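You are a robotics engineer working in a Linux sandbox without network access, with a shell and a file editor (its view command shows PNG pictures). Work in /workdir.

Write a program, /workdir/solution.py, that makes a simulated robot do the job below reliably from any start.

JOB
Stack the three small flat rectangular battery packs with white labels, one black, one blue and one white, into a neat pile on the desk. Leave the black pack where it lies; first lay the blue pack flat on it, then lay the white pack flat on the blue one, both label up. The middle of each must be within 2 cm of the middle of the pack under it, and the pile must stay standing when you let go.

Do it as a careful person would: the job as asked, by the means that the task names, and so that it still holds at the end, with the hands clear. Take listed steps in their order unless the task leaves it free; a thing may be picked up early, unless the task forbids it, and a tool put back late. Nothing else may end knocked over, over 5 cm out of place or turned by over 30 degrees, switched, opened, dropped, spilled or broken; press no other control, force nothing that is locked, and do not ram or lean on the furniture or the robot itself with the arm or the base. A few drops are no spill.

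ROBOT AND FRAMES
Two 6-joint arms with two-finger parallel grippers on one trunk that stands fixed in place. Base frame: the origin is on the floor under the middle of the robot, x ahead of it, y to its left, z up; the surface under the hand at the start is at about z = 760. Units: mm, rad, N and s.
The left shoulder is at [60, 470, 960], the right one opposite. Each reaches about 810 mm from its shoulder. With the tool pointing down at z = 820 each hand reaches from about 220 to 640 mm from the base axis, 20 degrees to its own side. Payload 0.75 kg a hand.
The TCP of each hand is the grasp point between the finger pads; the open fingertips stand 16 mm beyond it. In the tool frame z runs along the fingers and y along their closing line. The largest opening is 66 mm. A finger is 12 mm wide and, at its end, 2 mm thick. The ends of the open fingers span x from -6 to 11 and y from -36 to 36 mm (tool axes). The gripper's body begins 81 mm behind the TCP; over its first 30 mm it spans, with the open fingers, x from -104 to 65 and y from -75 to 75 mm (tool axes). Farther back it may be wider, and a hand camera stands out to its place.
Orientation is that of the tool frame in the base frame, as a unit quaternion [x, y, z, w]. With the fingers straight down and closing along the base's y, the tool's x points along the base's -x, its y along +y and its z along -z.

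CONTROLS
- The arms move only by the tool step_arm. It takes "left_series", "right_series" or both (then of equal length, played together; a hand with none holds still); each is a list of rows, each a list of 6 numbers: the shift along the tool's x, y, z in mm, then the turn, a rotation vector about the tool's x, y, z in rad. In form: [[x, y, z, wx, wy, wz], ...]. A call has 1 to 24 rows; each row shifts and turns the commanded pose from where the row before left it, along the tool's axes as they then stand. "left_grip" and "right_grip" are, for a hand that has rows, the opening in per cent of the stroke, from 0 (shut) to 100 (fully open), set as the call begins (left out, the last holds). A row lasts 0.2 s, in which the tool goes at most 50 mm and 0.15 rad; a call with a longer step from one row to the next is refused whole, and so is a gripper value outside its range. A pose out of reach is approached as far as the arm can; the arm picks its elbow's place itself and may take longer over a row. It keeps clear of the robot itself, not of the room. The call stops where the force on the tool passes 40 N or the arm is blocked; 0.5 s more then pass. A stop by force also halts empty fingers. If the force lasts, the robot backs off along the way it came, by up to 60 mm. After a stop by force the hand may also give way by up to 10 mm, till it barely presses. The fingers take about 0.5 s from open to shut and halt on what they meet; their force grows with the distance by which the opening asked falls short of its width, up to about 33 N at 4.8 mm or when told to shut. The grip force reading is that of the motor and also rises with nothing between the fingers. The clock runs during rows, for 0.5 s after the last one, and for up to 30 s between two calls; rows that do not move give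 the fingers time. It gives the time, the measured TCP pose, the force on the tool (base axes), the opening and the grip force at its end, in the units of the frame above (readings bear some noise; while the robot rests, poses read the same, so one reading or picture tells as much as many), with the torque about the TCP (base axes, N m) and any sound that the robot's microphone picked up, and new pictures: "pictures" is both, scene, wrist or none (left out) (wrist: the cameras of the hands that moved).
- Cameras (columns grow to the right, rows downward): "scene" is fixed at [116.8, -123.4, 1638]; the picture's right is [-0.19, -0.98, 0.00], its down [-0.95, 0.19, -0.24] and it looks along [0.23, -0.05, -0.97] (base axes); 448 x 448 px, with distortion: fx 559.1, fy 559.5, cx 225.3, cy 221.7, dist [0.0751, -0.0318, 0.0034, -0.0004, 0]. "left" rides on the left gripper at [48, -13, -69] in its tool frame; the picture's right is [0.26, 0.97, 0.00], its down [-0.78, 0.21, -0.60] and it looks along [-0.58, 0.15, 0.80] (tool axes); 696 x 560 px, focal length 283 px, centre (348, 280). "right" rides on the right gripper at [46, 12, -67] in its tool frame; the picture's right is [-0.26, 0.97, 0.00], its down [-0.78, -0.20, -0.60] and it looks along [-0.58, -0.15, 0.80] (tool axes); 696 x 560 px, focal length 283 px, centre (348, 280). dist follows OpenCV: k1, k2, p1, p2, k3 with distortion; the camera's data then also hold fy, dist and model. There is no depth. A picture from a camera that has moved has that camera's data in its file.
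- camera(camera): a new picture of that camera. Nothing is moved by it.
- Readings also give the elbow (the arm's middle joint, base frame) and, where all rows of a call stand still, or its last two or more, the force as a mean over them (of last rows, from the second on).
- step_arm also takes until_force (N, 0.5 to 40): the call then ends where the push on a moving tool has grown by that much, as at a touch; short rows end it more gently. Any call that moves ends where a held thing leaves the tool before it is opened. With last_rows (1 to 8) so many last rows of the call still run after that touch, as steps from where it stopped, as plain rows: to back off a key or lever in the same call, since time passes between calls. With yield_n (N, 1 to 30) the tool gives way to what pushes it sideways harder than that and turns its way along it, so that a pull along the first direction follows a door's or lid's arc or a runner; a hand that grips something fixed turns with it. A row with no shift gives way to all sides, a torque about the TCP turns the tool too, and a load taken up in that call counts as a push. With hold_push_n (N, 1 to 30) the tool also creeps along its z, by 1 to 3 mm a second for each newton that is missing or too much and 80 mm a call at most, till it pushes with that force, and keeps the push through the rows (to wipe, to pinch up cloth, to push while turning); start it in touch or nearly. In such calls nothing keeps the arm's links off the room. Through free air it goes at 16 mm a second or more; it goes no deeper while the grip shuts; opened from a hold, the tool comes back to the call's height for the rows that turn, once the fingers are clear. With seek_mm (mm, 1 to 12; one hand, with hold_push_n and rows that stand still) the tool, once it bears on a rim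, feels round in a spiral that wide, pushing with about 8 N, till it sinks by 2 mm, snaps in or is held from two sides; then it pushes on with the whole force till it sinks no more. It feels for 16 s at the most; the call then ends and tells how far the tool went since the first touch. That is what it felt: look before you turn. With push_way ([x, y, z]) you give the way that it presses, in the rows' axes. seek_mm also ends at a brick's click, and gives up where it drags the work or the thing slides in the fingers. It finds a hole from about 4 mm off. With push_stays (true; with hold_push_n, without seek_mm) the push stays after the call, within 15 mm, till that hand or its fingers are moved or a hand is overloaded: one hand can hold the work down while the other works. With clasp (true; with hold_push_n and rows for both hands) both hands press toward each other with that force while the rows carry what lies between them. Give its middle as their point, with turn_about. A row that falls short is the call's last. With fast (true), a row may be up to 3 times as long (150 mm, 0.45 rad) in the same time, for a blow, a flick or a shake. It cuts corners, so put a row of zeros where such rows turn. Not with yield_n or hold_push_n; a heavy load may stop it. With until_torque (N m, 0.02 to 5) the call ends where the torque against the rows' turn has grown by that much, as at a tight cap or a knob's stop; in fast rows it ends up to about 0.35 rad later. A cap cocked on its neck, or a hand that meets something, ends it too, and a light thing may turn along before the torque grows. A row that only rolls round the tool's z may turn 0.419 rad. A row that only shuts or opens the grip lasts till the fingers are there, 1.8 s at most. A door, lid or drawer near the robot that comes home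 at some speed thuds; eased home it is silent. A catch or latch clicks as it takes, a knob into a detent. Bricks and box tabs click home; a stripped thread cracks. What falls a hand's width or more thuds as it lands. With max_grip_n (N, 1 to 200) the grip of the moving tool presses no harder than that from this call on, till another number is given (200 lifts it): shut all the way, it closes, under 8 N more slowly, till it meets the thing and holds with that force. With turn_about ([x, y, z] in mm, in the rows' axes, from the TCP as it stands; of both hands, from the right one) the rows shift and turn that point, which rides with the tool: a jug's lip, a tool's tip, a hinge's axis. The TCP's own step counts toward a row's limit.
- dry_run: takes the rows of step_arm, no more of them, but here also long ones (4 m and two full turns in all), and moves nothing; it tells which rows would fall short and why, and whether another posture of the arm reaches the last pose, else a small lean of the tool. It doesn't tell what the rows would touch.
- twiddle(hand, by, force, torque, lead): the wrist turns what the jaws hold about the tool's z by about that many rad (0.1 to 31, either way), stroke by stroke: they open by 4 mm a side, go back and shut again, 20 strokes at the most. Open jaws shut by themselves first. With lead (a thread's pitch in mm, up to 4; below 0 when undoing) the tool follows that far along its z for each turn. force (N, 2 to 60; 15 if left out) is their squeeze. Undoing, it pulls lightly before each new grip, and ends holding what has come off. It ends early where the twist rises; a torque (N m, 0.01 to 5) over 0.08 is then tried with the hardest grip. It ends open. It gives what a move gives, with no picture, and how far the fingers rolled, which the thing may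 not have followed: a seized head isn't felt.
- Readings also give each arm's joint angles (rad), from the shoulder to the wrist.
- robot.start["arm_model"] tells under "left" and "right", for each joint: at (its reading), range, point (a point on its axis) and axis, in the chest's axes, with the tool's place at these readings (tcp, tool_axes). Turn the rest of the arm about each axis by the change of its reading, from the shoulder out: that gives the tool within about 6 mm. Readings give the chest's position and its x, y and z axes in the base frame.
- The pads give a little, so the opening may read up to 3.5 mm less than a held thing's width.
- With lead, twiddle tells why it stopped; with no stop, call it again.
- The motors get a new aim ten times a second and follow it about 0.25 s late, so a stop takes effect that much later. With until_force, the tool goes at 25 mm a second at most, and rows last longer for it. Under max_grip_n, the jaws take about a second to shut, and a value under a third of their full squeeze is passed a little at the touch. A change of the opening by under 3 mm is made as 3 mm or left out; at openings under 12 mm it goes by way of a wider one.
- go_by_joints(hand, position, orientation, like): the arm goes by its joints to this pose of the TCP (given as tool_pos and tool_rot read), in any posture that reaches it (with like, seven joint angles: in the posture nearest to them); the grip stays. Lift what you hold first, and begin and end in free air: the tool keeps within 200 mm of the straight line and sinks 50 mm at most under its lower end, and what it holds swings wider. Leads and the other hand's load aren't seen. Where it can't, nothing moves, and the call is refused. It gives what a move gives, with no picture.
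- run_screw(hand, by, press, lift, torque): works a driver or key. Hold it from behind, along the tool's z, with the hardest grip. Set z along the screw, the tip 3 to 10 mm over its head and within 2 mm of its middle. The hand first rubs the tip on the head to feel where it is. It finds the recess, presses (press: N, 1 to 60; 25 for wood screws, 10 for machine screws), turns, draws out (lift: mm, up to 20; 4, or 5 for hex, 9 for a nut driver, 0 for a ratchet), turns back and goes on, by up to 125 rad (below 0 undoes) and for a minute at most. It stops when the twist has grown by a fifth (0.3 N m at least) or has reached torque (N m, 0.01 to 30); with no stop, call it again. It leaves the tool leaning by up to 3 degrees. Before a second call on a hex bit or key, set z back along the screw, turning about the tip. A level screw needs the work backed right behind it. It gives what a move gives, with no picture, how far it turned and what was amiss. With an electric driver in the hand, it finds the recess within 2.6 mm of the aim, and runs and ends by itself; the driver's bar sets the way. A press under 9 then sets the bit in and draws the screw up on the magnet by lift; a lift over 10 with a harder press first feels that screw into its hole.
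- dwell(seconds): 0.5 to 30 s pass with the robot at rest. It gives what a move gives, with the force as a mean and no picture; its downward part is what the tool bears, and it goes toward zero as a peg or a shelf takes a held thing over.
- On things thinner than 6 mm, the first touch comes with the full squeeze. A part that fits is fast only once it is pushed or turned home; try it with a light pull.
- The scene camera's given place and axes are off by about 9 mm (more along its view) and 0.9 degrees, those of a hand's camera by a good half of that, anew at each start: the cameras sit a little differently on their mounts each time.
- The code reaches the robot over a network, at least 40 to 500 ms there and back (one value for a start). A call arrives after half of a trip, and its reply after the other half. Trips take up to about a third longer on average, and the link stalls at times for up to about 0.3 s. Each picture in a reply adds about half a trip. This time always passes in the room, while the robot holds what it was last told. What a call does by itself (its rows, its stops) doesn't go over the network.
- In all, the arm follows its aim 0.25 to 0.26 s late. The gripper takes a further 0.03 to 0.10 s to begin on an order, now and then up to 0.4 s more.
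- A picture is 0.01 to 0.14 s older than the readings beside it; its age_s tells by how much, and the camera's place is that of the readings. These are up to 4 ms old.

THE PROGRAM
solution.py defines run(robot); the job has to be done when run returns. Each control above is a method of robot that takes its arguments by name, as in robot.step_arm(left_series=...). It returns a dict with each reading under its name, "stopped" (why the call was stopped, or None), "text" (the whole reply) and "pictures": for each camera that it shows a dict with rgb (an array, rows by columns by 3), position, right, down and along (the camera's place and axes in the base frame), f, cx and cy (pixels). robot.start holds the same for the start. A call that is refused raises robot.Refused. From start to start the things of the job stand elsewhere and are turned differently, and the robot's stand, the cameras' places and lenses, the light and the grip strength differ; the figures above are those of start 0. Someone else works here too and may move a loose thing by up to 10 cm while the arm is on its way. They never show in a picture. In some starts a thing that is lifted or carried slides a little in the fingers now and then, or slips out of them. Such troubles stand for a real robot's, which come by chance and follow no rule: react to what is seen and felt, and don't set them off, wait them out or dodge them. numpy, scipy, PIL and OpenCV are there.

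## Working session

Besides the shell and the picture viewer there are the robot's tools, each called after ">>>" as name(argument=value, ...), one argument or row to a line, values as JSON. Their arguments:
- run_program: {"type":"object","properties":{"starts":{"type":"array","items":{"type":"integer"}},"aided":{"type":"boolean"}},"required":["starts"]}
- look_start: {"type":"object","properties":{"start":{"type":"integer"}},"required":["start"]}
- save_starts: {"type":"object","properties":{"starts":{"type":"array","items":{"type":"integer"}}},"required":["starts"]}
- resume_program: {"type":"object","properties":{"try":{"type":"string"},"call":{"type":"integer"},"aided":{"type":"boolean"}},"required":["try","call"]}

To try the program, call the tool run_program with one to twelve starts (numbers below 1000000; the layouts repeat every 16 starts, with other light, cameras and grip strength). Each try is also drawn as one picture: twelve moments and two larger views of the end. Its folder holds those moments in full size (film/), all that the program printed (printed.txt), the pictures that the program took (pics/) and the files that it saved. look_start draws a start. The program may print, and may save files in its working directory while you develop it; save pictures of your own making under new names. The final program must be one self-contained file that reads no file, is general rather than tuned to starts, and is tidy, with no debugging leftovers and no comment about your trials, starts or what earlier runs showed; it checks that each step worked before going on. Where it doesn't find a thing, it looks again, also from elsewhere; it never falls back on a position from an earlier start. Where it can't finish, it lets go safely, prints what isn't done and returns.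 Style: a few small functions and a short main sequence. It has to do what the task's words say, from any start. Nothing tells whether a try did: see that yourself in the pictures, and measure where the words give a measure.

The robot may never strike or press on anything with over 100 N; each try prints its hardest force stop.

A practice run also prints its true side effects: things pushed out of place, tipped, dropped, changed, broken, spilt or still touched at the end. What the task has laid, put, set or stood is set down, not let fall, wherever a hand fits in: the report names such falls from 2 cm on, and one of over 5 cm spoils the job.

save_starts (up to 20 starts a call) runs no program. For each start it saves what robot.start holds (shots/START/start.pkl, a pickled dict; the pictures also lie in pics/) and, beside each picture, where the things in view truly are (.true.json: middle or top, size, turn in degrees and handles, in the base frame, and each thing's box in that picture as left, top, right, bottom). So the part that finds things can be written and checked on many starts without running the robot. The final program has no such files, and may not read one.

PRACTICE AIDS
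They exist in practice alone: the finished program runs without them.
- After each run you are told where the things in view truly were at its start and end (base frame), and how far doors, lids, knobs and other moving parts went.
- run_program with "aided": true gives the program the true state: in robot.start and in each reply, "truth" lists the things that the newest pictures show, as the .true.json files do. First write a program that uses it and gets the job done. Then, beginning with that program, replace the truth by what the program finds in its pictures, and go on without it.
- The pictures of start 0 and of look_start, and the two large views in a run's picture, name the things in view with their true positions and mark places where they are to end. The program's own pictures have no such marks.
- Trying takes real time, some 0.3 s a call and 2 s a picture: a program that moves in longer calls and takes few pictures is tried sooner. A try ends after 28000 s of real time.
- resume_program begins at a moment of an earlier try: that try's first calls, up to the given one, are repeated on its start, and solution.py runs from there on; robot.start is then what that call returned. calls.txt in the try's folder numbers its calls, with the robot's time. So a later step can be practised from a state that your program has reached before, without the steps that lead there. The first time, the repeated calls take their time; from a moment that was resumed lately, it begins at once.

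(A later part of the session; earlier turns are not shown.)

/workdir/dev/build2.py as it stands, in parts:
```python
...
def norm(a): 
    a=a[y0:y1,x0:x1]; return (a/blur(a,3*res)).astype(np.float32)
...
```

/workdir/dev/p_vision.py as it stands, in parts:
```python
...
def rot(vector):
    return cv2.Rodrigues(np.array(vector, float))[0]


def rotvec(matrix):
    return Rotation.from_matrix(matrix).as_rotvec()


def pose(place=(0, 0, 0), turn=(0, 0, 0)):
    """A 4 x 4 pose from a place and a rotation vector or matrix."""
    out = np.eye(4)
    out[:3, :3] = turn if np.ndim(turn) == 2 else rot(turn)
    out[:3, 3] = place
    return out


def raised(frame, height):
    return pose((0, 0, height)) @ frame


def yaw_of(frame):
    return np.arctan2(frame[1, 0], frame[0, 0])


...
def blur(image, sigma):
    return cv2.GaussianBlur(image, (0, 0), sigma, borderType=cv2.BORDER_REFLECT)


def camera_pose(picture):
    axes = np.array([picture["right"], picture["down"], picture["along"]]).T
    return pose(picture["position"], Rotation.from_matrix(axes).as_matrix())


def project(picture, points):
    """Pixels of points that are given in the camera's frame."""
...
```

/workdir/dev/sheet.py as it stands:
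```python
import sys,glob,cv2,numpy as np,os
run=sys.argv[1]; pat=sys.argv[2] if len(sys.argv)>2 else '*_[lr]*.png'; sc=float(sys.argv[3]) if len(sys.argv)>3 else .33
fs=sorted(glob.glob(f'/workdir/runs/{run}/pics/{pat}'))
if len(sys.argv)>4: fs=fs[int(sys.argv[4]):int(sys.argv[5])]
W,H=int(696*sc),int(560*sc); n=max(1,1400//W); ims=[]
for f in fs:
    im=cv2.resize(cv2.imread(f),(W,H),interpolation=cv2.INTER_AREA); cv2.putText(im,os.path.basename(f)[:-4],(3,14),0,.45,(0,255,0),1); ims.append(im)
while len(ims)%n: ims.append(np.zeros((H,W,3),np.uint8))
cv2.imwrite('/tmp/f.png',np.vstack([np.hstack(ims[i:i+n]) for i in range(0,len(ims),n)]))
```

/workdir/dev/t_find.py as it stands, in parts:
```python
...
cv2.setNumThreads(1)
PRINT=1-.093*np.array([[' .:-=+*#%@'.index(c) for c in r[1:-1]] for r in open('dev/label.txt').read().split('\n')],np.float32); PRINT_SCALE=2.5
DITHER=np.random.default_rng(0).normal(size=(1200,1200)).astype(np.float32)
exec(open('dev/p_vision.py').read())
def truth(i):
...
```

```bash
cd /workdir && cat dev/vis0.py && ls runs/003_start0 runs/003_start0/pics | head -80 && cat runs/003_start0/printed.txt | cut -c1-230 | head -60; python3 -c "
import pickle
s=pickle.load(open('shots/0/start.pkl','rb'))
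for k,v in s.items():
    if k!='pictures': print(k, v if k!='text' else v[:1500])
for c,p in s['pictures'].items(): print(c,{k:v for k,v in p.items() if k!='rgb'})
"
```

```text
import numpy as np, cv2, pickle, glob
from scipy.spatial.transform import Rotation as Ro
from scipy import ndimage
np.set_printoptions(precision=2,suppress=True,linewidth=220)
def frame(R,p):
    T=np.eye(4); T[:3,:3]=R; T[:3,3]=p; return T
def rot(v): return cv2.Rodrigues(np.array(v,float))[0]
def rotvec(R): return Ro.from_matrix(R).as_rotvec()
def camT(p): return frame(Ro.from_matrix(np.array([p['right'],p['down'],p['along']]).T).as_matrix(),p['position'])
def proj(p,X): return X[...,:2]/X[...,2:]*p['f']+[p['cx'],p['cy']]
def grid(w,h,res):
    x=(np.arange(round(w*res))+.5)/res-w/2; y=h/2-(np.arange(round(h*res))+.5)/res
    X,Y=np.meshgrid(x,y); return np.dstack([X,Y,0*X])
def sample(p,img,T,G,interp=cv2.INTER_LINEAR):
    uv=proj(p,G@T[:3,:3].T+T[:3,3]).astype(np.float32)
    return cv2.remap(img,uv,None,interp,borderMode=cv2.BORDER_REPLICATE)
def blur(a,s): return cv2.GaussianBlur(a,(0,0),s,borderType=cv2.BORDER_REFLECT)
def fit(p,T,TM,G,res,scales=(1.4,.8,.35),prior=0.0):
    g=p['rgb'].astype(np.float32).mean(2)+4; T0=T.copy()
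    steps=np.array([.15,.15,.5,.02,.02,.008])
    def step(T,d):
        r=T[:3,3]/np.linalg.norm(T[:3,3])
        return frame(T[:3,:3]@rot(d[3:]),T[:3,3]+T[:3,:2]@d[:2]+r*d[2])
    for s in scales:
        px=np.linalg.norm(T[:3,3])/p['f']
        t=blur(TM,np.hypot(s,.7*px)*res); t=t/blur(t,3*res); t=(t-t.mean()).ravel(); t/=np.linalg.norm(t)
        def f(T):
            a=sample(p,g,T,G); a=blur(a,s*res); a=a/blur(a,3*res); a=(a-a.mean()).ravel(); return a/(np.linalg.norm(a)+1e-9)
        for it in range(12):
            a=f(T); Jm=np.array([(f(step(T,d))-f(step(T,-d)))/2 for d in np.diag(steps)]).T
            d=np.linalg.solve(Jm.T@Jm+np.diag([1e-6,1e-6,1e-5,1e-4,1e-4,1e-6])*(s/.35)**2,Jm.T@(t-a)); d*=min(1,6/np.abs(d).max())
            T=step(T,d*steps)
            if np.abs(d).max()<.02: break
    return T,float(f(T)@t)
runs/003_start0:
calls.txt
film
film.png
log.pkl
pics
printed.txt
solution.py

runs/003_start0/pics:
000_left.json
000_left.png
000_right.json
000_right.png
000_scene.json
000_scene.png
004_left.json
004_left.png
004_scene.json
004_scene.png
005_left.json
005_left.png
006_left.json
006_left.png
007_left.json
007_left.png
009_left.json
009_left.png
010_left.json
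010_left.png
011_left.json
011_left.png
012_left.json
012_left.png
014_left.json
014_left.png
015_left.json
015_left.png
016_left.json
016_left.png
017_left.json
017_left.png
019_left.json
019_left.png
021_right.json
021_right.png
021_scene.json
021_scene.png
022_right.json
022_right.png
023_right.json
023_right.png
024_right.json
024_right.png
026_right.json
026_right.png
027_right.json
027_right.png
028_right.json
028_right.png
029_right.json
029_right.png
031_right.json
031_right.png
032_right.json
032_right.png
035_right.json
035_right.png
035_scene.json
035_scene.png
036_right.json
036_right.png
037_right.json
037_right.png
038_right.json
038_right.png
040_right.json
040_right.png
041_right.json
041_right.png
l park     t 3.0 d [-53.  301.6 -20.2] err [ 0.4 -2.1 -1.6] rot [-0.2  0.6  0.2] lo [  0.3 -11.1   0.   -9.2  -0.9  -0.1] hi [ 0.3  0.   5.4 -9.2  0.   0. ] F [11.4, -7.9, 2.8] w 66.0 None
r park     t 5.1 d [-113.3   57.2  -82.3] err [ 1.6 -0.1 -2. ] rot [-0.6  0.7  0. ] lo [  0.  -17.1   0.    0.   -8.3   0. ] hi [ 1.3  0.  10.   2.8  0.   0.2] F [11.0, 5.2, 1.2] w 66.0 None
l blue     t 8.4 d [  53.6 -332.9  -48.4] err [2.4 4.1 4.3] rot [ 0.  -0.6  0.4] lo [  0.3 -11.1 -21.4  -0.5  -0.9  -2.7] hi [ 4.7 19.2  5.4 -0.5  7.2  0. ] F [-14.2, 25.8, -4.5] w 66.0 None
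l blue     t 10.4 d [ 15.5  -6.5 -54.3] err [ 0.2 -3.6  2.9] rot [-0.7 -0.5 -0.4] lo [ -3.  -11.1 -13.6  -0.5   4.7  -2.7] hi [ 4.7 20.2  5.4  0.1  7.2  3.2] F [-3.9, 7.0, 2.6] w 66.0 None
l blue     t 13.2 d [-26.5  17.4 -22.9] err [-2.9  2.4 -9.7] rot [1.4 0.9 0.4] lo [ -3.  -32.7 -13.6  -1.2  -9.  -11. ] hi [ 2.7 20.2 12.5  0.1  7.2  3.2] F [15.1, -24.0, -3.1] w 66.0 None
l blue     t 15.1 d [ 18.1 -32.6  -5.3] err [ 0.3  0.7 -1.5] rot [ 0.4  0.3 -0. ] lo [ -3.  -32.7  -1.7  -2.6  -9.  -11. ] hi [ 4.2 11.5 12.5  0.1 -4.2  5.8] F [-16.2, 27.9, -0.2] w 66.0 None
l blue     t 16.5 d [ -7.1  18.1 -13.5] err [ 1.  -0.8 -0.1] rot [ 0.   0.  -0.6] lo [ -2.2 -38.2  -1.7  -2.6 -14.    0.6] hi [ 4.2 11.5 22.9  0.1 -4.2  5.8] F [15.9, -26.6, -5.4] w 66.0 None
l blue     t 17.9 d [0.9 1.1 0.5] err [-0.1  0.  -0.5] rot [0.  0.  0.1] lo [ -2.4 -38.5  -1.7  -2.6 -14.    0.6] hi [ 4.2 11.5 21.8  0.1 -4.2  3.7] F [15.7, -25.1, -6.4] w 66.0 None
l blue     t 19.2 d [-0.2 -1.4  0.4] err [ 0.3  1.6 -1.7] rot [-0.1 -0.1  0.4] lo [ -2.4 -38.5 -16.5  -2.6 -14.   -1.2] hi [ 4.2 16.  21.8  0.1  8.   3.7] F [-12.6, 19.5, 3.3] w 66.0 None
l blue     t 20.6 d [-4.9  1.4  5.3] err [-2.7  4.2  0.6] rot [0.6 0.4 0.1] lo [ -2.4 -27.3 -16.5  -2.9 -14.   -2.6] hi [ 4.3 16.   1.8  0.1  8.   3.7] F [14.7, -22.4, -6.0] w 66.0 None
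l blue     t 21.9 d [ 6.5 -7.8 -8.3] err [0.2 0.9 0.9] rot [-0.2 -0.   0.1] lo [ -2.4 -27.3 -26.2  -4.  -14.   -2.6] hi [ 4.3 22.5  1.8  0.1 13.8  3.7] F [-14.9, 22.6, 1.5] w 66.0 None
l blue     t 23.7 d [-1.   0.8 62.9] err [ 1.4 -1.3  3.4] rot [-0.3 -0.2  0. ] lo [ -2.4 -27.1 -15.1  -4.  -14.   -2.7] hi [ 4.3 22.5  1.8  0.1  8.8  3.7] F [1.0, -2.4, -7.1] w 66.0 None
l grip     t 25.2 d [0. 0. 0.] err [ 0.5 -0.4  3. ] rot [-0.3 -0.2  0.1] lo [ -2.4 -21.3 -16.   -4.  -14.   -3.7] hi [ 4.3 22.5  1.8  0.1 10.1  3.7] F [6.0, -10.1, -4.8] w 46.0 None
l grip     t 26.8 d [0. 0. 0.] err [ 0.6 -0.3  4.5] rot [-0.2 -0.  -0. ] lo [ -2.4 -21.3  -7.3  -4.  -14.   -3.7] hi [ 4.3 22.5  1.8  0.1  0.7  3.7] F [-5.9, 10.0, -7.0] w 26.0 None
l grip     t 28.3 d [0. 0. 0.] err [ 0.3 -0.6  0.3] rot [0. 0. 0.] lo [ -2.4 -21.3  -7.3  -4.  -14.   -3.7] hi [ 4.3 22.5  1.8  0.1  0.7  3.7] F [0.6, -0.4, -3.8] w 6.0 None
l park     t 31.7 d [-56.8 337.6  78.8] err [ 0.2 -1.5  3.7] rot [-1.1 -0.6  0. ] lo [  2.1  -7.1  -7.3 -13.3 -14.   -3.7] hi [  4.3  22.5   0.9 -13.3   6.1  13.4] F [12.3, -8.6, 0.7] w 66.0 None
r black    t 34.1 d [ 68.4 216.1 -48. ] err [-0.5 -2.5  0.1] rot [-0.3 -0.3 -0.5] lo [  0.  -17.1 -11.8   0.   -8.3 -10.9] hi [ 1.   7.2 10.  10.5  4.4  0.2] F [-11.1, -13.2, -1.0] w 66.0 None
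r black    t 36.2 d [ -0.2  20.5 -50.1] err [2.  1.2 0.7] rot [ 0.3 -0.2  0. ] lo [  0.  -17.1  -5.7   0.   -6.1  -9.2] hi [ 2.5  5.3 10.  10.8  4.4  0.2] F [-8.8, -10.8, 3.2] w 66.0 None
r black    t 38.9 d [-11.1 -29.4 -20.7] err [-2.5 -2.  -7.9] rot [-0.9  0.7  0. ] lo [ -2.1 -33.6  -5.7   0.   -8.   -9.2] hi [ 2.5  5.3  8.5 12.7  4.4 -2.5] F [11.9, 14.1, -5.1] w 66.0 None
r black    t 40.9 d [29.6 22.2 -7.1] err [-1.2 -1.   0.3] rot [-0.3  0.3 -0.1] lo [ -2.6 -33.6  -6.2   0.   -8.  -11.4] hi [ 2.5  6.2  8.5 12.8 -3.2 -2.5] F [-10.2, -8.7, 2.7] w 66.0 None
r black    t 42.3 d [-16.1  -9.  -15.3] err [ 0.3 -0.6 -0.3] rot [-0.2  0.2  0. ] lo [ -2.6 -35.9  -6.2   0.  -13.3 -11.4] hi [ 4.1  6.2 11.7 12.8 -3.2 -0.2] F [12.6, 12.9, -4.8] w 66.0 None
r black    t 43.7 d [ 2.1 -2.3 -6.7] err [-0.7 -0.2 -1.3] rot [-0.1 -0.1 -0.1] lo [ -4.7 -35.9  -6.2  15.5  -7.9 -17. ] hi [ 4.1  5.6  7.3 15.5 -3.2 -0.2] F [2.4, 2.9, 5.0] w 66.0 None
r black    t 45.1 d [0.2 3.1 6.1] err [-0.2  0.8  0.2] rot [ 0.3 -0.2  0.3] lo [ -4.7 -33.8  -9.4  14.1  -7.9 -12.5] hi [ 4.1  5.6  7.3 14.1  3.5 -0.2] F [0.0, -2.1, -8.8] w 66.0 None
r black    t 46.5 d [-4.2 -2.7  3.2] err [-1.1 -0.1 -0.3] rot [-0.1  0.1 -0.1] lo [ -4.7 -33.8  -9.4  14.1  -7.9 -12.5] hi [ 2.2  5.6  6.  14.8  2.1 -4.1] F [10.0, 11.5, -8.2] w 66.0 None
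r black    t 47.8 d [4.8 3.9 3.2] err [ 1.3 -0.   1.2] rot [ 0.2 -0.2 -0.1] lo [ -2.9 -33.8  -9.   14.1  -7.9 -12.7] hi [ 2.2  7.9  6.  15.5  3.8 -4.1] F [-11.6, -11.0, 2.0] w 66.0 None
r black    t 49.1 d [-2.5 -1.9 54.7] err [0.5 0.6 0.8] rot [0.1 0.1 0.3] lo [ -2.9 -35.4  -3.4  12.4  -7.9  -5.5] hi [ 2.2  7.9  6.  15.5 -0.8 -4.1] F [-0.4, 0.8, -8.6] w 66.0 None
r park     t 51.9 d [ -70.5 -216.6   89.2] err [0.6 3.  5.6] rot [ 1.  -1.1  0.2] lo [ -7.2 -17.4  -3.4   6.5  -7.9  -5.5] hi [ 2.2  7.9  8.  15.5  5.5 -2.1] F [10.6, 7.6, -1.5] w 66.0 None
r white    t 54.5 d [152.4 110.  -55.6] err [-1.9 -0.7 -1.3] rot [-0.3  0.3  0. ] lo [ -7.2 -17.4  -7.4   8.2  -7.9  -7.7] hi [ 0.6  7.6  8.  15.5  1.8 -2.1] F [-14.1, -9.6, -2.0] w 66.0 None
r white    t 56.6 d [ -7.7  15.9 -48.7] err [ 0.6 -0.3  0.2] rot [ 0.2  0.4 -0.4] lo [ -7.2 -17.4  -7.4   6.9 -13.9  -6.7] hi [ 5.2  4.9 13.4  6.9  1.8 -2.1] F [2.5, 1.2, 5.9] w 66.0 None
r white    t 59.3 d [  5.7 -28.6 -20.2] err [-0.1 -2.4 -2.3] rot [0.2 0.2 0.1] lo [ -0.9 -17.4  -7.4   1.8  -6.5  -6.7] hi [5.2 4.9 6.  6.9 1.8 8.4] F [4.8, 3.3, 4.2] w 66.0 None
r white    t 61.3 d [ 13.4  33.4 -12.7] err [0.9 0.8 2.1] rot [-0.1 -0.2  0.2] lo [ -0.9 -17.4  -1.4   6.5  -6.5  -8.3] hi [ 3.2  6.   6.   6.9 -3.6  8.4] F [-13.6, -9.7, 1.0] w 66.0 None
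r white    t 62.6 d [-10.9 -18.1 -17.1] err [-1.9 -0.9 -6.4] rot [-0.5  0.8  0.3] lo [ -1.2 -32.8  -1.4   6.  -10.2  -3.6] hi [ 3.2  6.   9.2  6.  -3.6  8.4] F [15.0, 10.1, -5.6] w 66.0 None
r white    t 64.0 d [ 3.7 -0.5  9.1] err [-1.1 -0.6 -0.7] rot [-0.3  0.2  0. ] lo [ -2.  -34.   -2.    6.  -10.2  -5.6] hi [ 3.2  6.   9.2  8.1 -7.9  8.4] F [-1.2, -0.1, -9.4] w 66.0 None
r white    t 65.3 d [-0.6  3.5 -4.8] err [0.5 0.4 0.3] rot [ 0.1 -0.1 -0.5] lo [ -2.  -34.   -2.    6.   -9.4  -5.6] hi [ 3.   6.   9.2  8.3 -7.9 -0.8] F [-8.5, -5.6, 4.4] w 66.0 None
r white    t 66.7 d [ 0.1 -1.6 -0.5] err [-1.1 -0.3 -1.8] rot [-0.1  0.2 -0.1] lo [ -2.7 -34.   -2.    6.   -9.4  -7.8] hi [ 3.   6.   6.9  8.3 -7.9 -0.8] F [-1.7, 0.4, 3.9] w 66.0 None
r white    t 68.0 d [-0.8 -0.   6.4] err [2.2 0.3 0.9] rot [ 0.2 -0.4 -0.3] lo [ -2.7 -33.6  -2.    6.   -9.4 -10.7] hi [ 3.   6.   9.7  8.5 -3.1 -0.8] F [10.9, 8.0, -7.7] w 66.0 None
r white    t 69.4 d [-1.  -0.3 57.5] err [ 0.2 -0.1  0.4] rot [ 0.1 -0.2  0.2] lo [ -2.7 -31.   -5.1   6.   -9.4  -7.7] hi [ 3.   6.   9.7  8.7  1.4 -0.8] F [-0.9, -0.4, -8.8] w 66.0 None
r grip     t 70.9 d [0. 0. 0.] err [-0.1  0.1  0.9] rot [0. 0. 0.] lo [ -2.7 -31.   -5.1   6.   -9.4  -8. ] hi [ 3.   6.   9.7  8.7  1.4 -0.8] F [-0.7, -0.2, -7.7] w 46.0 None
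r grip     t 72.7 d [0. 0. 0.] err [0.5 0.2 0.7] rot [ 0.2 -0.   0. ] lo [ -2.7 -31.   -5.1   6.   -9.4  -8. ] hi [ 3.   6.   9.7  8.7  1.4 -0.8] F [2.4, 1.5, -6.1] w 26.0 None
r grip     t 74.3 d [0. 0. 0.] err [ 0.3 -0.1  0.7] rot [-0.1 -0.1 -0. ] lo [ -2.7 -31.   -5.1   6.   -9.4  -8. ] hi [ 3.   6.   9.7  8.8  1.4 -0.8] F [4.3, 2.0, -6.1] w 6.0 None
r park     t 77.1 d [-153.9 -113.1   87.3] err [-1.4  0.8  2.6] rot [ 0.5 -0.7  0.3] lo [ -7.1 -15.4  -5.1   6.   -9.4  -8. ] hi [3.  6.  3.5 8.8 6.4 1.1] F [11.8, 7.7, -1.5] w 66.0 None
stopped None
text time_s: 0.0
left_tool_pos: [353.0, 28.4, 970.2]
left_tool_rot: [0.001, 1.0, 0.007, -0.004]
left_force: [0.4, -1.2, 1.5]
left_ft_torque: [0.09, 0.01, -0.03]
left_width: 66.0
left_grip_force: 0.0
left_joint angles: [0.984, 0.672, 0.0, 0.86, 0.0, 1.627, 0.983]
left_elbow: [188.9, 276.1, 1158.0]
right_tool_pos: [413.3, -387.2, 1032.3]
right_tool_rot: [-0.001, 1.0, -0.001, -0.004]
right_force: [-0.4, -0.5, 0.2]
right_ft_torque: [0.04, 0.02, -0.03]
right_width: 66.0
right_grip_force: 0.1
right_joint angles: [0.23, 0.023, 0.0, 1.637, 0.0, 1.492, 0.227]
right_elbow: [123.9, -455.0, 1259.1]
chest position: [0.1, -0.0, 960.3]
chest axes: [[1.0, -0.0002, 0.0], [0.0002, 1.0, 0.0], [0.0, 0.0, 1.0]]
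time_s 0.0
left_tool_pos [353.0, 28.4, 970.2]
left_tool_rot [0.001, 1.0, 0.007, -0.004]
left_force [0.4, -1.2, 1.5]
left_ft_torque [0.09, 0.01, -0.03]
left_width 66.0
left_grip_force 0.0
left_joint angles [0.984, 0.672, 0.0, 0.86, 0.0, 1.627, 0.983]
left_elbow [188.9, 276.1, 1158.0]
right_tool_pos [413.3, -387.2, 1032.3]
right_tool_rot [-0.001, 1.0, -0.001, -0.004]
right_force [-0.4, -0.5, 0.2]
right_ft_torque [0.04, 0.02, -0.03]
right_width 66.0
right_grip_force 0.1
right_joint angles [0.23, 0.023, 0.0, 1.637, 0.0, 1.492, 0.227]
right_elbow [123.9, -455.0, 1259.1]
chest position [0.1, -0.0, 960.3]
chest axes [[1.0, -0.0002, 0.0], [0.0002, 1.0, 0.0], [0.0, 0.0, 1.0]]
arm_model {'left': {'at': [0.98489, 0.67125, 0.0, 0.85975, 0.0007, 1.62717, 0.98227], 'range': [[-3.05433, 3.05433], [-1.81514, 1.22173], [0.0, 0.0], [0.03491, 3.10669], [-3.05433, 3.05433], [-1.8326, 2.19911], [-3.05433, 3.05433]], 'point': [[60.0, 470.0, -48.0], [60.0, 470.0, 0.0], [60.0, 470.0, 0.0], [189.0, 275.7, 197.9], [299.5, 109.2, 205.8], [354.7, 25.9, 209.8], [353.7, 27.3, 105.1]], 'axis': [[0.0, 0.0, -1.0], [0.8332, 0.553, 0.0], [0.0, 0.0, 0.0], [0.8332, 0.553, 0.0], [-0.5525, 0.8325, -0.0398], [0.8332, 0.553, -0.0007], [0.0098, -0.0135, 0.9999]], 'slides': [False, False, False, False, False, False, False], 'tcp': [352.9, 28.6, 10.1], 'tool_axes': [[-1.0, 0.0018, 0.009], [0.002, 0.9999, 0.0135], [-0.009, 0.0135, -0.9999]]}, 'right': {'at': [0.23021, 0.02199, 0.0, 1.63782, 0.00017, 1.49243, 0.22654], 'range': [[-3.05433, 3.05433], [-1.81514, 1.22173], [0.0, 0.0], [0.03491, 3.10669], [-3.05433, 3.05433], [-1.8326, 2.19911], [-3.05433, 3.05433]], 'point': [[60.0, -470.0, -48.1], [60.0, -470.0, 0.0], [60.0, -470.0, 0.0], [124.4, -454.9, 298.6], [318.4, -409.5, 280.8], [415.3, -386.8, 271.9], [414.3,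 -387.0, 167.2]], 'axis': [[0.0, 0.0, 1.0], [-0.2281, 0.9736, 0.0], [0.0, 0.0, 0.0], [-0.2281, 0.9736, 0.0], [0.9698, 0.2272, -0.0889], [-0.2281, 0.9736, 0.0001], [-0.0103, -0.0023, -0.9999]], 'slides': [False, False, False, False, False, False, False], 'tcp': [413.4, -387.2, 72.2], 'tool_axes': [[-1.0, -0.0027, 0.0095], [-0.0027, 1.0, -0.0023], [-0.0095, -0.0023, -1.0]]}}
scene {'position': array([ 116.8, -123.4, 1638. ]), 'right': array([-0.1937, -0.9811,  0.    ]), 'down': array([-0.9526,  0.1881, -0.2392]), 'along': array([ 0.2346, -0.0463, -0.971 ]), 'f': 559.1, 'cx': 225.3, 'cy': 221.7, 'fy': 559.5, 'dist': array([ 0.0751, -0.0318,  0.0034, -0.0004,  0.    ]), 'model': 'radial', 'age_s': 0.111}
right {'position': array([ 367.3, -374.7, 1099.4]), 'right': array([ 0.2535,  0.9673, -0.0043]), 'down': array([ 0.7815, -0.2021,  0.5902]), 'along': array([ 0.5701, -0.1531, -0.8072]), 'f': 282.9, 'cx': 348.0, 'cy': 280.0, 'age_s': 0.028}
left {'position': array([ 304.8,   15.7, 1039. ]), 'right': array([-0.2543,  0.967 ,  0.0151]), 'down': array([0.7809, 0.1961, 0.5931]), 'along': array([ 0.5706,  0.1626, -0.805 ]), 'f': 282.9, 'cx': 348.0, 'cy': 280.0, 'age_s': 0.04}
```

View /workdir/start0/pics/000_scene.png

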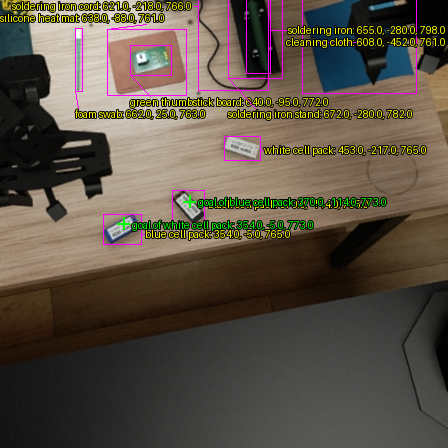

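```bash
cd /workdir && python3 dev/sheet.py 003_start0 '*_[lr]*.png' .5 0 16
```

```text
(no output)
```

View /tmp/f.png

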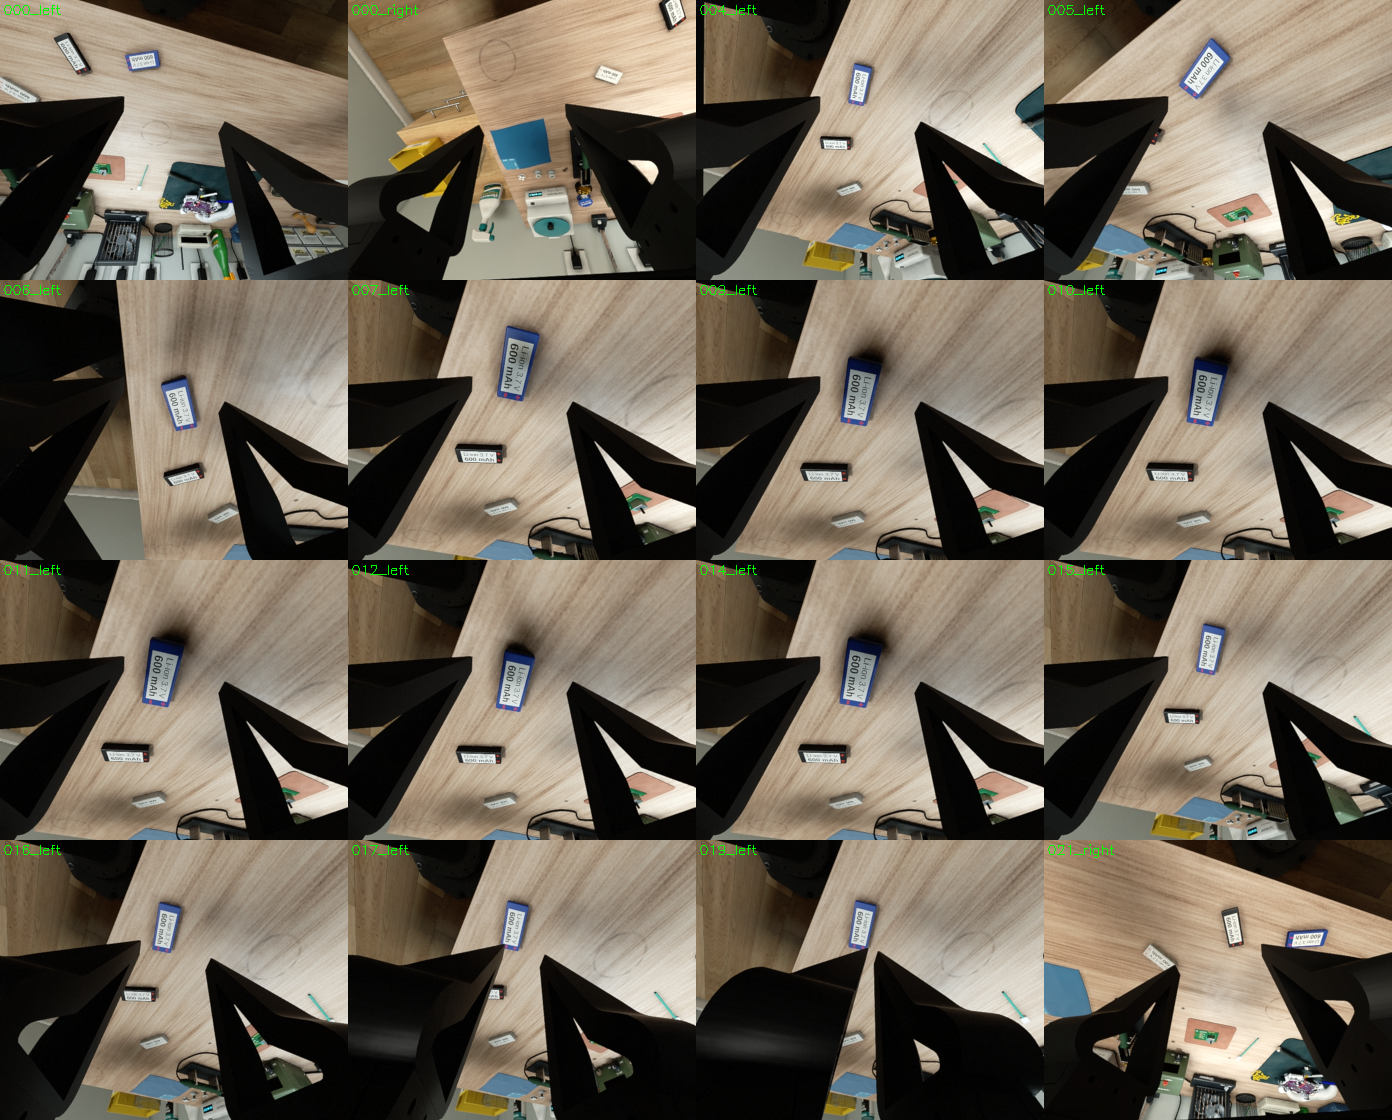

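```bash
cd /workdir && cat > dev/lay.py <<'E'
import numpy as np, json, pickle
np.set_printoptions(precision=0,suppress=True,linewidth=220)
def things(i):
    T={}
    for c in ['scene','left','right']:
        for o in json.load(open(f'shots/{i}/pics/000_{c}.true.json'))['things']: T[o['name']]=o
    return T
def boxdist(o,P):
    c=np.array(o.get('centre',o.get('top')))[:2]; a=np.radians(o.get('yaw',0)); R=np.array([[np.cos(a),-np.sin(a)],[np.sin(a),np.cos(a)]])
    d=np.abs((P-c)@R)-np.array(o['size'][:2])/2
    return np.linalg.norm(np.maximum(d,0),axis=-1).min()
if __name__=='__main__':
  for i in range(16):
    T={}
    for k in (i,i+16,i+32): T={**things(k),**T}
    s=pickle.load(open(f'shots/{i}/start.pkl','rb'))
    P={n.split()[0]:np.array(o['centre'][:2]) for n,o in T.items() if 'cell pack' in n}
    seg=np.vstack([np.linspace(P[a],P['black'],50) for a in ('blue','white')])
    near=[]
    for n,o in T.items():
        if 'cell pack' in n or 'size' not in o: continue
        top=o['centre'][2]+o['size'][2]/2 if 'centre' in o else o['top'][2]
        d=boxdist(o,seg); dr=min(boxdist(o,np.array([[60,y]])) for y in (470,-470))
        if d<130 or (top>850 and dr<700): near.append(f'{n}:d{d:.0f} z{top:.0f} r{dr:.0f}')
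    print(i,P,s['chest position'],s['chest axes'][0],'\n    ',near)
E
python3 dev/lay.py; python3 - <<'E'
import sys; sys.path.insert(0,'/workdir/dev')
import os; os.chdir('/workdir')
from lay import *
for i in (0,16,32,48,9,25,41,57):
    print(i,[(n[:5],o['centre'],o['yaw']) for n,o in things(i).items() if 'cell pack' in n])
E
```

```text
0 {'blue': array([354.,  -5.]), 'black': array([ 370., -114.]), 'white': array([ 453., -217.])} [0.1, -0.0, 960.3] [1.0, -0.0002, 0.0] 
     ['soldering iron:d199 z890 r612', 'soldering iron stand:d126 z804 r539']
1 {'blue': array([395., 190.]), 'black': array([424.,  60.]), 'white': array([ 305., -138.])} [-0.0, -0.2, 960.2] [1.0, -0.0002, 0.0] 
     ['work mat:d110 z762 r474', 'soldering iron:d317 z890 r564']
2 {'blue': array([362., 149.]), 'black': array([492., -56.]), 'white': array([369.,  22.])} [0.1, -0.1, 959.9] [1.0, 0.0, 0.0] 
     ['soldering iron:d194 z890 r582', 'green thumbstick board:d79 z782 r646', 'silicone heat mat:d47 z762 r606', 'foam swab:d124 z766 r626']
3 {'blue': array([366., 119.]), 'black': array([ 402., -142.]), 'white': array([ 324., -178.])} [0.1, -0.1, 960.0] [1.0, -0.0002, 0.0] 
     ['soldering iron:d301 z890 r599']
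4 {'blue': array([383., 196.]), 'black': array([ 403., -116.]), 'white': array([314., -88.])} [-0.1, -0.0, 960.1] [1.0, -0.0002, 0.0] 
     ['foam swab:d113 z766 r587', 'green thumbstick board:d121 z782 r607', 'silicone heat mat:d88 z762 r568', 'soldering iron:d176 z890 r537', 'work mat:d92 z762 r419', 'soldering iron stand:d110 z804 r465']
5 {'blue': array([354., 211.]), 'black': array([433., -14.]), 'white': array([ 370., -151.])} [0.1, 0.1, 960.1] [1.0, -0.0002, 0.0] 
     ['work mat:d127 z762 r474', 'foam swab:d128 z766 r657', 'soldering iron:d255 z890 r564', 'silicone heat mat:d104 z762 r577']
6 {'blue': array([473., 119.]), 'black': array([463.,  23.]), 'white': array([ 509., -158.])} [0.0, -0.1, 959.9] [1.0, -0.0002, 0.0] 
     ['soldering iron:d149 z890 r629', 'silicone heat mat:d93 z762 r647', 'soldering iron stand:d78 z804 r556', 'work mat:d109 z762 r519']
7 {'blue': array([376.,  79.]), 'black': array([422., -81.]), 'white': array([ 457., -165.])} [0.2, -0.0, 960.0] [1.0, -0.0002, 0.0] 
     ['green thumbstick board:d110 z782 r568', 'silicone heat mat:d80 z762 r528', 'soldering iron:d247 z890 r541', 'foam swab:d125 z766 r634', 'work mat:d124 z762 r499']
8 {'blue': array([356., 151.]), 'black': array([227.,  63.]), 'white': array([421., -89.])} [0.0, 0.1, 960.2] [1.0, 0.0, 0.0] 
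     ['green thumbstick board:d102 z782 r607', 'silicone heat mat:d69 z762 r568', 'soldering iron:d180 z890 r537', 'work mat:d122 z762 r419', 'soldering iron stand:d123 z804 r465']
9 {'blue': array([487.,  20.]), 'black': array([367.,  15.]), 'white': array([ 408., -153.])} [-0.0, -0.2, 960.0] [1.0, -0.0002, 0.0] 
     ['soldering iron:d264 z890 r612', 'silicone heat mat:d111 z762 r619', 'foam swab:d118 z766 r696']
10 {'blue': array([361., 224.]), 'black': array([433., 154.]), 'white': array([259., -59.])} [-0.1, -0.1, 960.0] [1.0, 0.0, 0.0] 
     ['soldering iron:d260 z890 r587', 'green thumbstick board:d110 z782 r599', 'silicone heat mat:d63 z762 r551', 'foam swab:d76 z766 r528', 'work mat:d98 z762 r418']
11 {'blue': array([267., 174.]), 'black': array([338.,  97.]), 'white': array([ 334., -127.])} [-0.1, -0.0, 960.0] [1.0, -0.0002, 0.0] 
     ['soldering iron:d265 z890 r604']
12 {'blue': array([373.,  82.]), 'black': array([438., 150.]), 'white': array([ 397., -116.])} [-0.1, -0.0, 959.9] [1.0, -0.0002, 0.0] 
     ['foam swab:d73 z766 r528', 'green thumbstick board:d89 z782 r599', 'silicone heat mat:d52 z762 r551', 'soldering iron:d147 z890 r587', 'work mat:d105 z762 r418', 'soldering iron stand:d74 z804 r518']
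13 {'blue': array([378., 309.]), 'black': array([332., 113.]), 'white': array([ 396., -136.])} [-0.0, -0.1, 959.9] [1.0, 0.0, 0.0] 
     ['soldering iron:d149 z890 r587', 'silicone heat mat:d125 z762 r551', 'soldering iron stand:d80 z804 r518', 'work mat:d100 z762 r418']
14 {'blue': array([395., 189.]), 'black': array([419.,  -8.]), 'white': array([428., -98.])} [0.1, 0.0, 960.0] [1.0, -0.0002, 0.0] 
     ['foam swab:d95 z766 r587', 'work mat:d77 z762 r419', 'green thumbstick board:d96 z782 r607', 'silicone heat mat:d62 z762 r568', 'soldering iron:d169 z890 r537', 'soldering iron stand:d112 z804 r465']
15 {'blue': array([355., 105.]), 'black': array([ 333., -140.]), 'white': array([ 468., -136.])} [0.0, -0.1, 959.9] [1.0, -0.0002, 0.0] 
     ['soldering iron:d255 z890 r599', 'silicone heat mat:d120 z762 r595']
0 [('blue ', [354.0, -5.0, 765.0], -70.0), ('black', [370.0, -114.0, 765.0], 30.0), ('white', [453.0, -217.0, 765.0], -120.0)]
16 [('blue ', [354.0, -5.0, 765.0], -70.0), ('black', [370.0, -114.0, 765.0], 30.0), ('white', [453.0, -217.0, 765.0], -120.0)]
32 [('blue ', [354.0, -5.0, 765.0], -70.0), ('black', [370.0, -114.0, 765.0], 30.0), ('white', [453.0, -217.0, 765.0], -120.0)]
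48 [('blue ', [354.0, -5.0, 765.0], -70.0), ('black', [370.0, -114.0, 765.0], 30.0), ('white', [453.0, -217.0, 765.0], -120.0)]
9 [('blue ', [487.0, 20.0, 765.0], -70.0), ('black', [367.0, 15.0, 765.0], 137.0), ('white', [408.0, -153.0, 765.0], -120.0)]
25 [('blue ', [487.0, 20.0, 765.0], -70.0), ('black', [367.0, 15.0, 765.0], 137.0), ('white', [408.0, -153.0, 765.0], -120.0)]
41 [('blue ', [487.0, 20.0, 765.0], -70.0), ('black', [367.0, 15.0, 765.0], 137.0), ('white', [408.0, -153.0, 765.0], -120.0)]
57 [('blue ', [487.0, 20.0, 765.0], -70.0), ('black', [367.0, 15.0, 765.0], 137.0), ('white', [408.0, -153.0, 765.0], -120.0)]
```

```bash
cd /workdir && python3 - <<'E'
rows=open('dev/label.txt').read().split('\n')
head='''"""Stacks the battery packs: the blue one on the black one, then the white one on the blue one.

Poses are 4 x 4 matrices with z up. A pack's origin is the middle of its top, with x along the
print; a hand's origin lies between its fingertips, which close along y.
"""
import itertools

import cv2
import numpy as np
from numpy.linalg import inv, norm
from scipy.spatial.transform import Rotation

DESK = 760                          # height of the desk, mm
LENGTH, WIDTH, THICK = 54, 24, 10   # size of a pack
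OPENING = 66                        # widest opening of the fingers
REACH = 596                         # farthest that a wrist is sent from its shoulder
TRAVEL = DESK + 145                 # height of the fingertips while an empty hand travels

# The print on every pack's label, in shades of ink, at PRINT_SCALE characters per mm.
PRINT_SCALE = 2.5
PRINT = np.float32([[1 - 0.093 * " .:-=+*#%@".index(c) for c in row.strip("|")] for row in """
'''+'\n'.join(rows)+'''
""".strip().splitlines()])
DITHER = np.random.default_rng(0).normal(size=(1000, 1000)).astype(np.float32)


class Trouble(Exception):
    """A step did not work out."""


'''
open('dev/p_head.py','w').write(head)
E
cat > dev/p_arm.py <<'E'


def camera_offset(picture, grey, mount):
    """How far a hand camera sits from its given mount, by the outline of the open fingertips."""
    half = np.array([(-7.9, 39.5, 14), (-5.1, 33.6, 0), (5.1, 33.2, 0), (7.6, 33.2, 14)])
    corners = np.array([half, half[::-1] * (1, -1, 1)])
    ends = np.stack([corners[:, :-1], corners[:, 1:]]).reshape(2, -1, 3)
    ends = (ends - mount[:3, 3]) @ mount[:3, :3]
    points = np.linspace(*ends, 10)[1:-1]
    along = np.diff(project(picture, ends), axis=0)[0]
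    outward = along[:, ::-1] * (1, -1) / norm(along, axis=1)[:, None]
    best = np.zeros(3)
    for step, counts in ((1.5, (11, 11, 18)), (0.3, (6, 6, 10))):
        slope = np.gradient(blur(np.sqrt(grey), 1 + step))
        offsets = best + step * np.array(list(itertools.product(*(range(-n, n + 1) for n in counts))))
        pixels = project(picture, points - offsets[:, None, None]).reshape(len(offsets), -1, 2)
        down, right = (cv2.remap(s, pixels, None, cv2.INTER_LINEAR).reshape(len(offsets), 8, -1) for s in slope)
        contrast = (right * outward[:, 0] + down * outward[:, 1]).mean((1, 2))
        best = offsets[contrast.argmax()]
    return best


# ---------------------------------------------------------------- the arms

class Arm:
    """One arm with its camera. Its joints trail their command, so each is led by a learnt amount."""

    JOINTS = [0, 1, 3, 4, 5, 6]
    TIPS = pose((0, 0, 16), (0, np.pi, 0))      # the hand in the tool's frame

    def __init__(self, robot, side):
        self.robot, self.side, start = robot, side, robot.start
        model, chest = start["arm_model"][side], np.array(start["chest position"])
        self.zero, self.points, self.axes = (np.array(model[key])[self.JOINTS] for key in ("at", "point", "axis"))
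        self.points += chest
        self.tool = pose(chest + model["tcp"], Rotation.from_matrix(np.transpose(model["tool_axes"])).as_matrix())
        self.shoulder = self.points[1]
        self.level = np.eye(3)                  # turns the hand as it is read into the hand as it is
        self.read(start)
        self.command, self.back, self.forth = self.joints, np.zeros(6), np.zeros(6)
        self.mount = self.given_mount = inv(self.hand) @ camera_pose(start["pictures"][side])
        self.fingers = start["pictures"][side]["rgb"].mean(2, dtype=np.float32)
        self.home = pose((280, np.sign(self.shoulder[1]) * 420, DESK + 200))

    def read(self, reply):
        turn = Rotation.from_quat(reply[self.side + "_tool_rot"]).as_matrix()
        tool = pose(reply[self.side + "_tool_pos"], turn)
        self.joints = self.solve(tool, np.array(reply[self.side + "_joint angles"])[self.JOINTS])
        self.reading, self.width = tool @ self.TIPS, reply[self.side + "_width"]

    @property
    def hand(self):
        return pose(self.reading[:3, 3], self.level @ self.reading[:3, :3])

    def forward(self, joints):
        """The tool's pose and Jacobian at these joint angles."""
        frame, axes, points = np.eye(4), [], []
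        for axis, point, angle in zip(self.axes, self.points, joints - self.zero):
            axes.append(frame[:3, :3] @ axis)
            points.append(frame[:3, :3] @ point + frame[:3, 3])
            frame = frame @ pose(point, axis * angle) @ pose(-point)
        frame = frame @ self.tool
        return frame, np.hstack([np.cross(axes, frame[:3, 3] - points), axes]).T

    def solve(self, tool, joints):
        """The joint angles near the given ones that put the tool at this pose."""
        for _ in range(20):
            frame, jacobian = self.forward(joints)
            step = np.linalg.solve(jacobian, np.r_[tool[:3, 3] - frame[:3, 3], rotvec(tool[:3, :3] @ frame[:3, :3].T)])
            joints = joints + step * 0.3 / max(0.3, np.abs(step).max())
            if np.abs(step).max() < 1e-6:
                break
        return joints

    def overreach(self, hand):
        """By how much this pose is too far out from the shoulder; below 0 if it is within reach."""
        wrist = hand[:3, 3] + 216 * self.level.T @ hand[:3, 2] - self.shoulder
        return norm(wrist[:2]) - np.sqrt(REACH ** 2 - wrist[2] ** 2)

    def bearing(self, hand):
        return np.arctan2(*(hand[:2, 3] - self.shoulder[:2])[::-1])

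    def roll(self, hand):
        return (yaw_of(hand) - self.bearing(hand) + np.pi) % (2 * np.pi) - np.pi

    def line(self, goal, stride):
        """Joint angles along a straight line to the goal, eased in and out and kept within reach."""
        start, path = self.hand, [self.joints]
        shift = goal[:3, 3] - start[:3, 3]
        turn = self.roll(goal) + self.bearing(goal) - self.roll(start) - self.bearing(start)
        lean = rotvec(start[:3, :3].T @ rot((0, 0, -turn)) @ goal[:3, :3])
        count = 3 + int(1.6 * max(norm(shift), 220 * abs(turn), 400 * norm(lean)) / stride)
        for part in (1 - np.cos(np.linspace(0, np.pi, count + 1)[1:])) / 2:
            hand = pose(start[:3, 3] + part * shift, rot((0, 0, part * turn)) @ start[:3, :3] @ rot(part * lean))
            place = hand[:3, 3] - rot((0, 0, self.bearing(hand)))[:, 0] * max(0, self.overreach(hand))
            path.append(self.solve(pose(place, self.level.T @ hand[:3, :3]) @ inv(self.TIPS), path[-1]))
        return path

    def play(self, commands, **options):
        """Send the arm through these commanded joint angles."""
        rows, here = [], self.forward(self.command)[0]
        for command in commands:
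            whole = inv(here) @ self.forward(command)[0]
            parts = 1 + int(max(norm(whole[:3, 3]) / 45, norm(rotvec(whole[:3, :3])) / 0.14))
            for joints in np.linspace(self.command, command, parts + 1)[1:]:
                there = self.forward(joints)[0]
                step, here = inv(here) @ there, there
                rows.append([*step[:3, 3].tolist(), *rotvec(step[:3, :3]).tolist()])
            self.command = command
        rows.append([0] * 6)
        for first in range(0, len(rows), 24):
            reply = self.robot.step_arm(**{self.side + "_series": rows[first:first + 24]}, **options)
            self.read(reply)
            if reply["stopped"]:
                self.command = self.joints
                raise Trouble(f"the {self.side} arm was stopped: {reply['stopped']}")

    def follow(self, path):
        """Move through these joint angles in free air, and learn how far the joints trail."""
        lead, commands = self.command - self.joints, []
        for step, joints in zip(np.diff(path, axis=0), path[1:]):
            moving = np.abs(step) > 0.002 / len(path)
            lead = np.where(moving, np.where(step > 0, self.forth, self.back), lead)
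            commands.append(joints + lead)
        self.play(commands)
        lead, moved = self.command - self.joints, self.joints - path[0]
        self.forth = np.where((moved > 0.004) & (step > 0), lead, np.maximum(self.forth, lead))
        self.back = np.where((moved < -0.004) & (step < 0), lead, np.minimum(self.back, lead))

    def move(self, goal, stride=30):
        self.follow(self.line(goal, stride))

    def grip(self, opening):
        self.play([self.command] * 4, **{self.side + "_grip": 100 * min(1, opening / OPENING)})

    def park(self):
        self.travel(self.home)
        for way in (1, -1):
            self.follow(np.linspace(self.joints, self.joints + 0.06 * way, 7))

    def travel(self, goal):
        """Go up, across and down to the goal with an empty hand."""
        for frame in (self.hand, goal):
            if frame[2, 3] < TRAVEL - 10:
                self.move(raised(frame, TRAVEL - frame[2, 3]))
        self.move(goal)

    def look(self):
        reply = self.robot.camera(camera=self.side)
        self.read(reply)
        return reply["pictures"][self.side]

    def calibrate(self, picture):
        """Find the camera's true place on the hand; the picture must show the fingers wide open."""
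        self.fingers = np.maximum(self.fingers, picture["rgb"].mean(2, dtype=np.float32))
        self.mount = self.given_mount @ pose(camera_offset(picture, self.fingers, self.given_mount))
E
cat > dev/t_fing.py <<'E'
import sys,pickle,time
exec(open('dev/p_head.py').read()+open('dev/p_vision.py').read()+open('dev/p_arm.py').read())
np.set_printoptions(precision=1,suppress=True,linewidth=220)
class R: pass
ims=[];O={'left':[],'right':[]}
for i in range(int(sys.argv[1]),int(sys.argv[2])):
    r=R(); r.start=pickle.load(open(f'shots/{i}/start.pkl','rb'))
    for h in ('left','right'):
        a=Arm(r,h); p=r.start['pictures'][h]; t=time.time(); a.calibrate(p); o=(inv(a.given_mount)@a.mount)[:3,3]; O[h].append(o)
        half = np.array([(-7.9, 39.5, 14), (-5.1, 33.6, 0), (5.1, 33.2, 0), (7.6, 33.2, 14)])
        im=(255*(p['rgb']/255.)**.5).astype(np.uint8).copy()
        for c in (half,half*(1,-1,1)):
            u=project(p,(c-a.mount[:3,3])@a.mount[:3,:3]); cv2.polylines(im,[(u*16).astype(np.int32)],False,(255,0,0),1,cv2.LINE_AA,4)
        cv2.putText(im,f'{i}{h[0]}',(180,170),0,.5,(0,255,0),1); ims.append(im[150:320,170:530])
print(time.time()-t)
for h in O: print(h,np.mean(O[h],0),np.std(O[h],0),np.min(O[h],0),np.max(O[h],0))
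cv2.imwrite('/tmp/f.png',np.vstack([np.hstack(ims[i:i+4]) for i in range(0,len(ims),4)])[:,:,::-1])
E
python3 dev/t_fing.py 0 16
```

```text
0.05994534492492676
left [-10.3 -13.6  12.9] [ 6.9  6.3 15.6] [-16.8 -18.3 -24. ] [ 9.9  4.5 29.7]
right [  1.2 -16.2  -0.4] [11.9  2.1 19.1] [-16.8 -18.3 -24.9] [ 18.3 -10.8  30. ]
```

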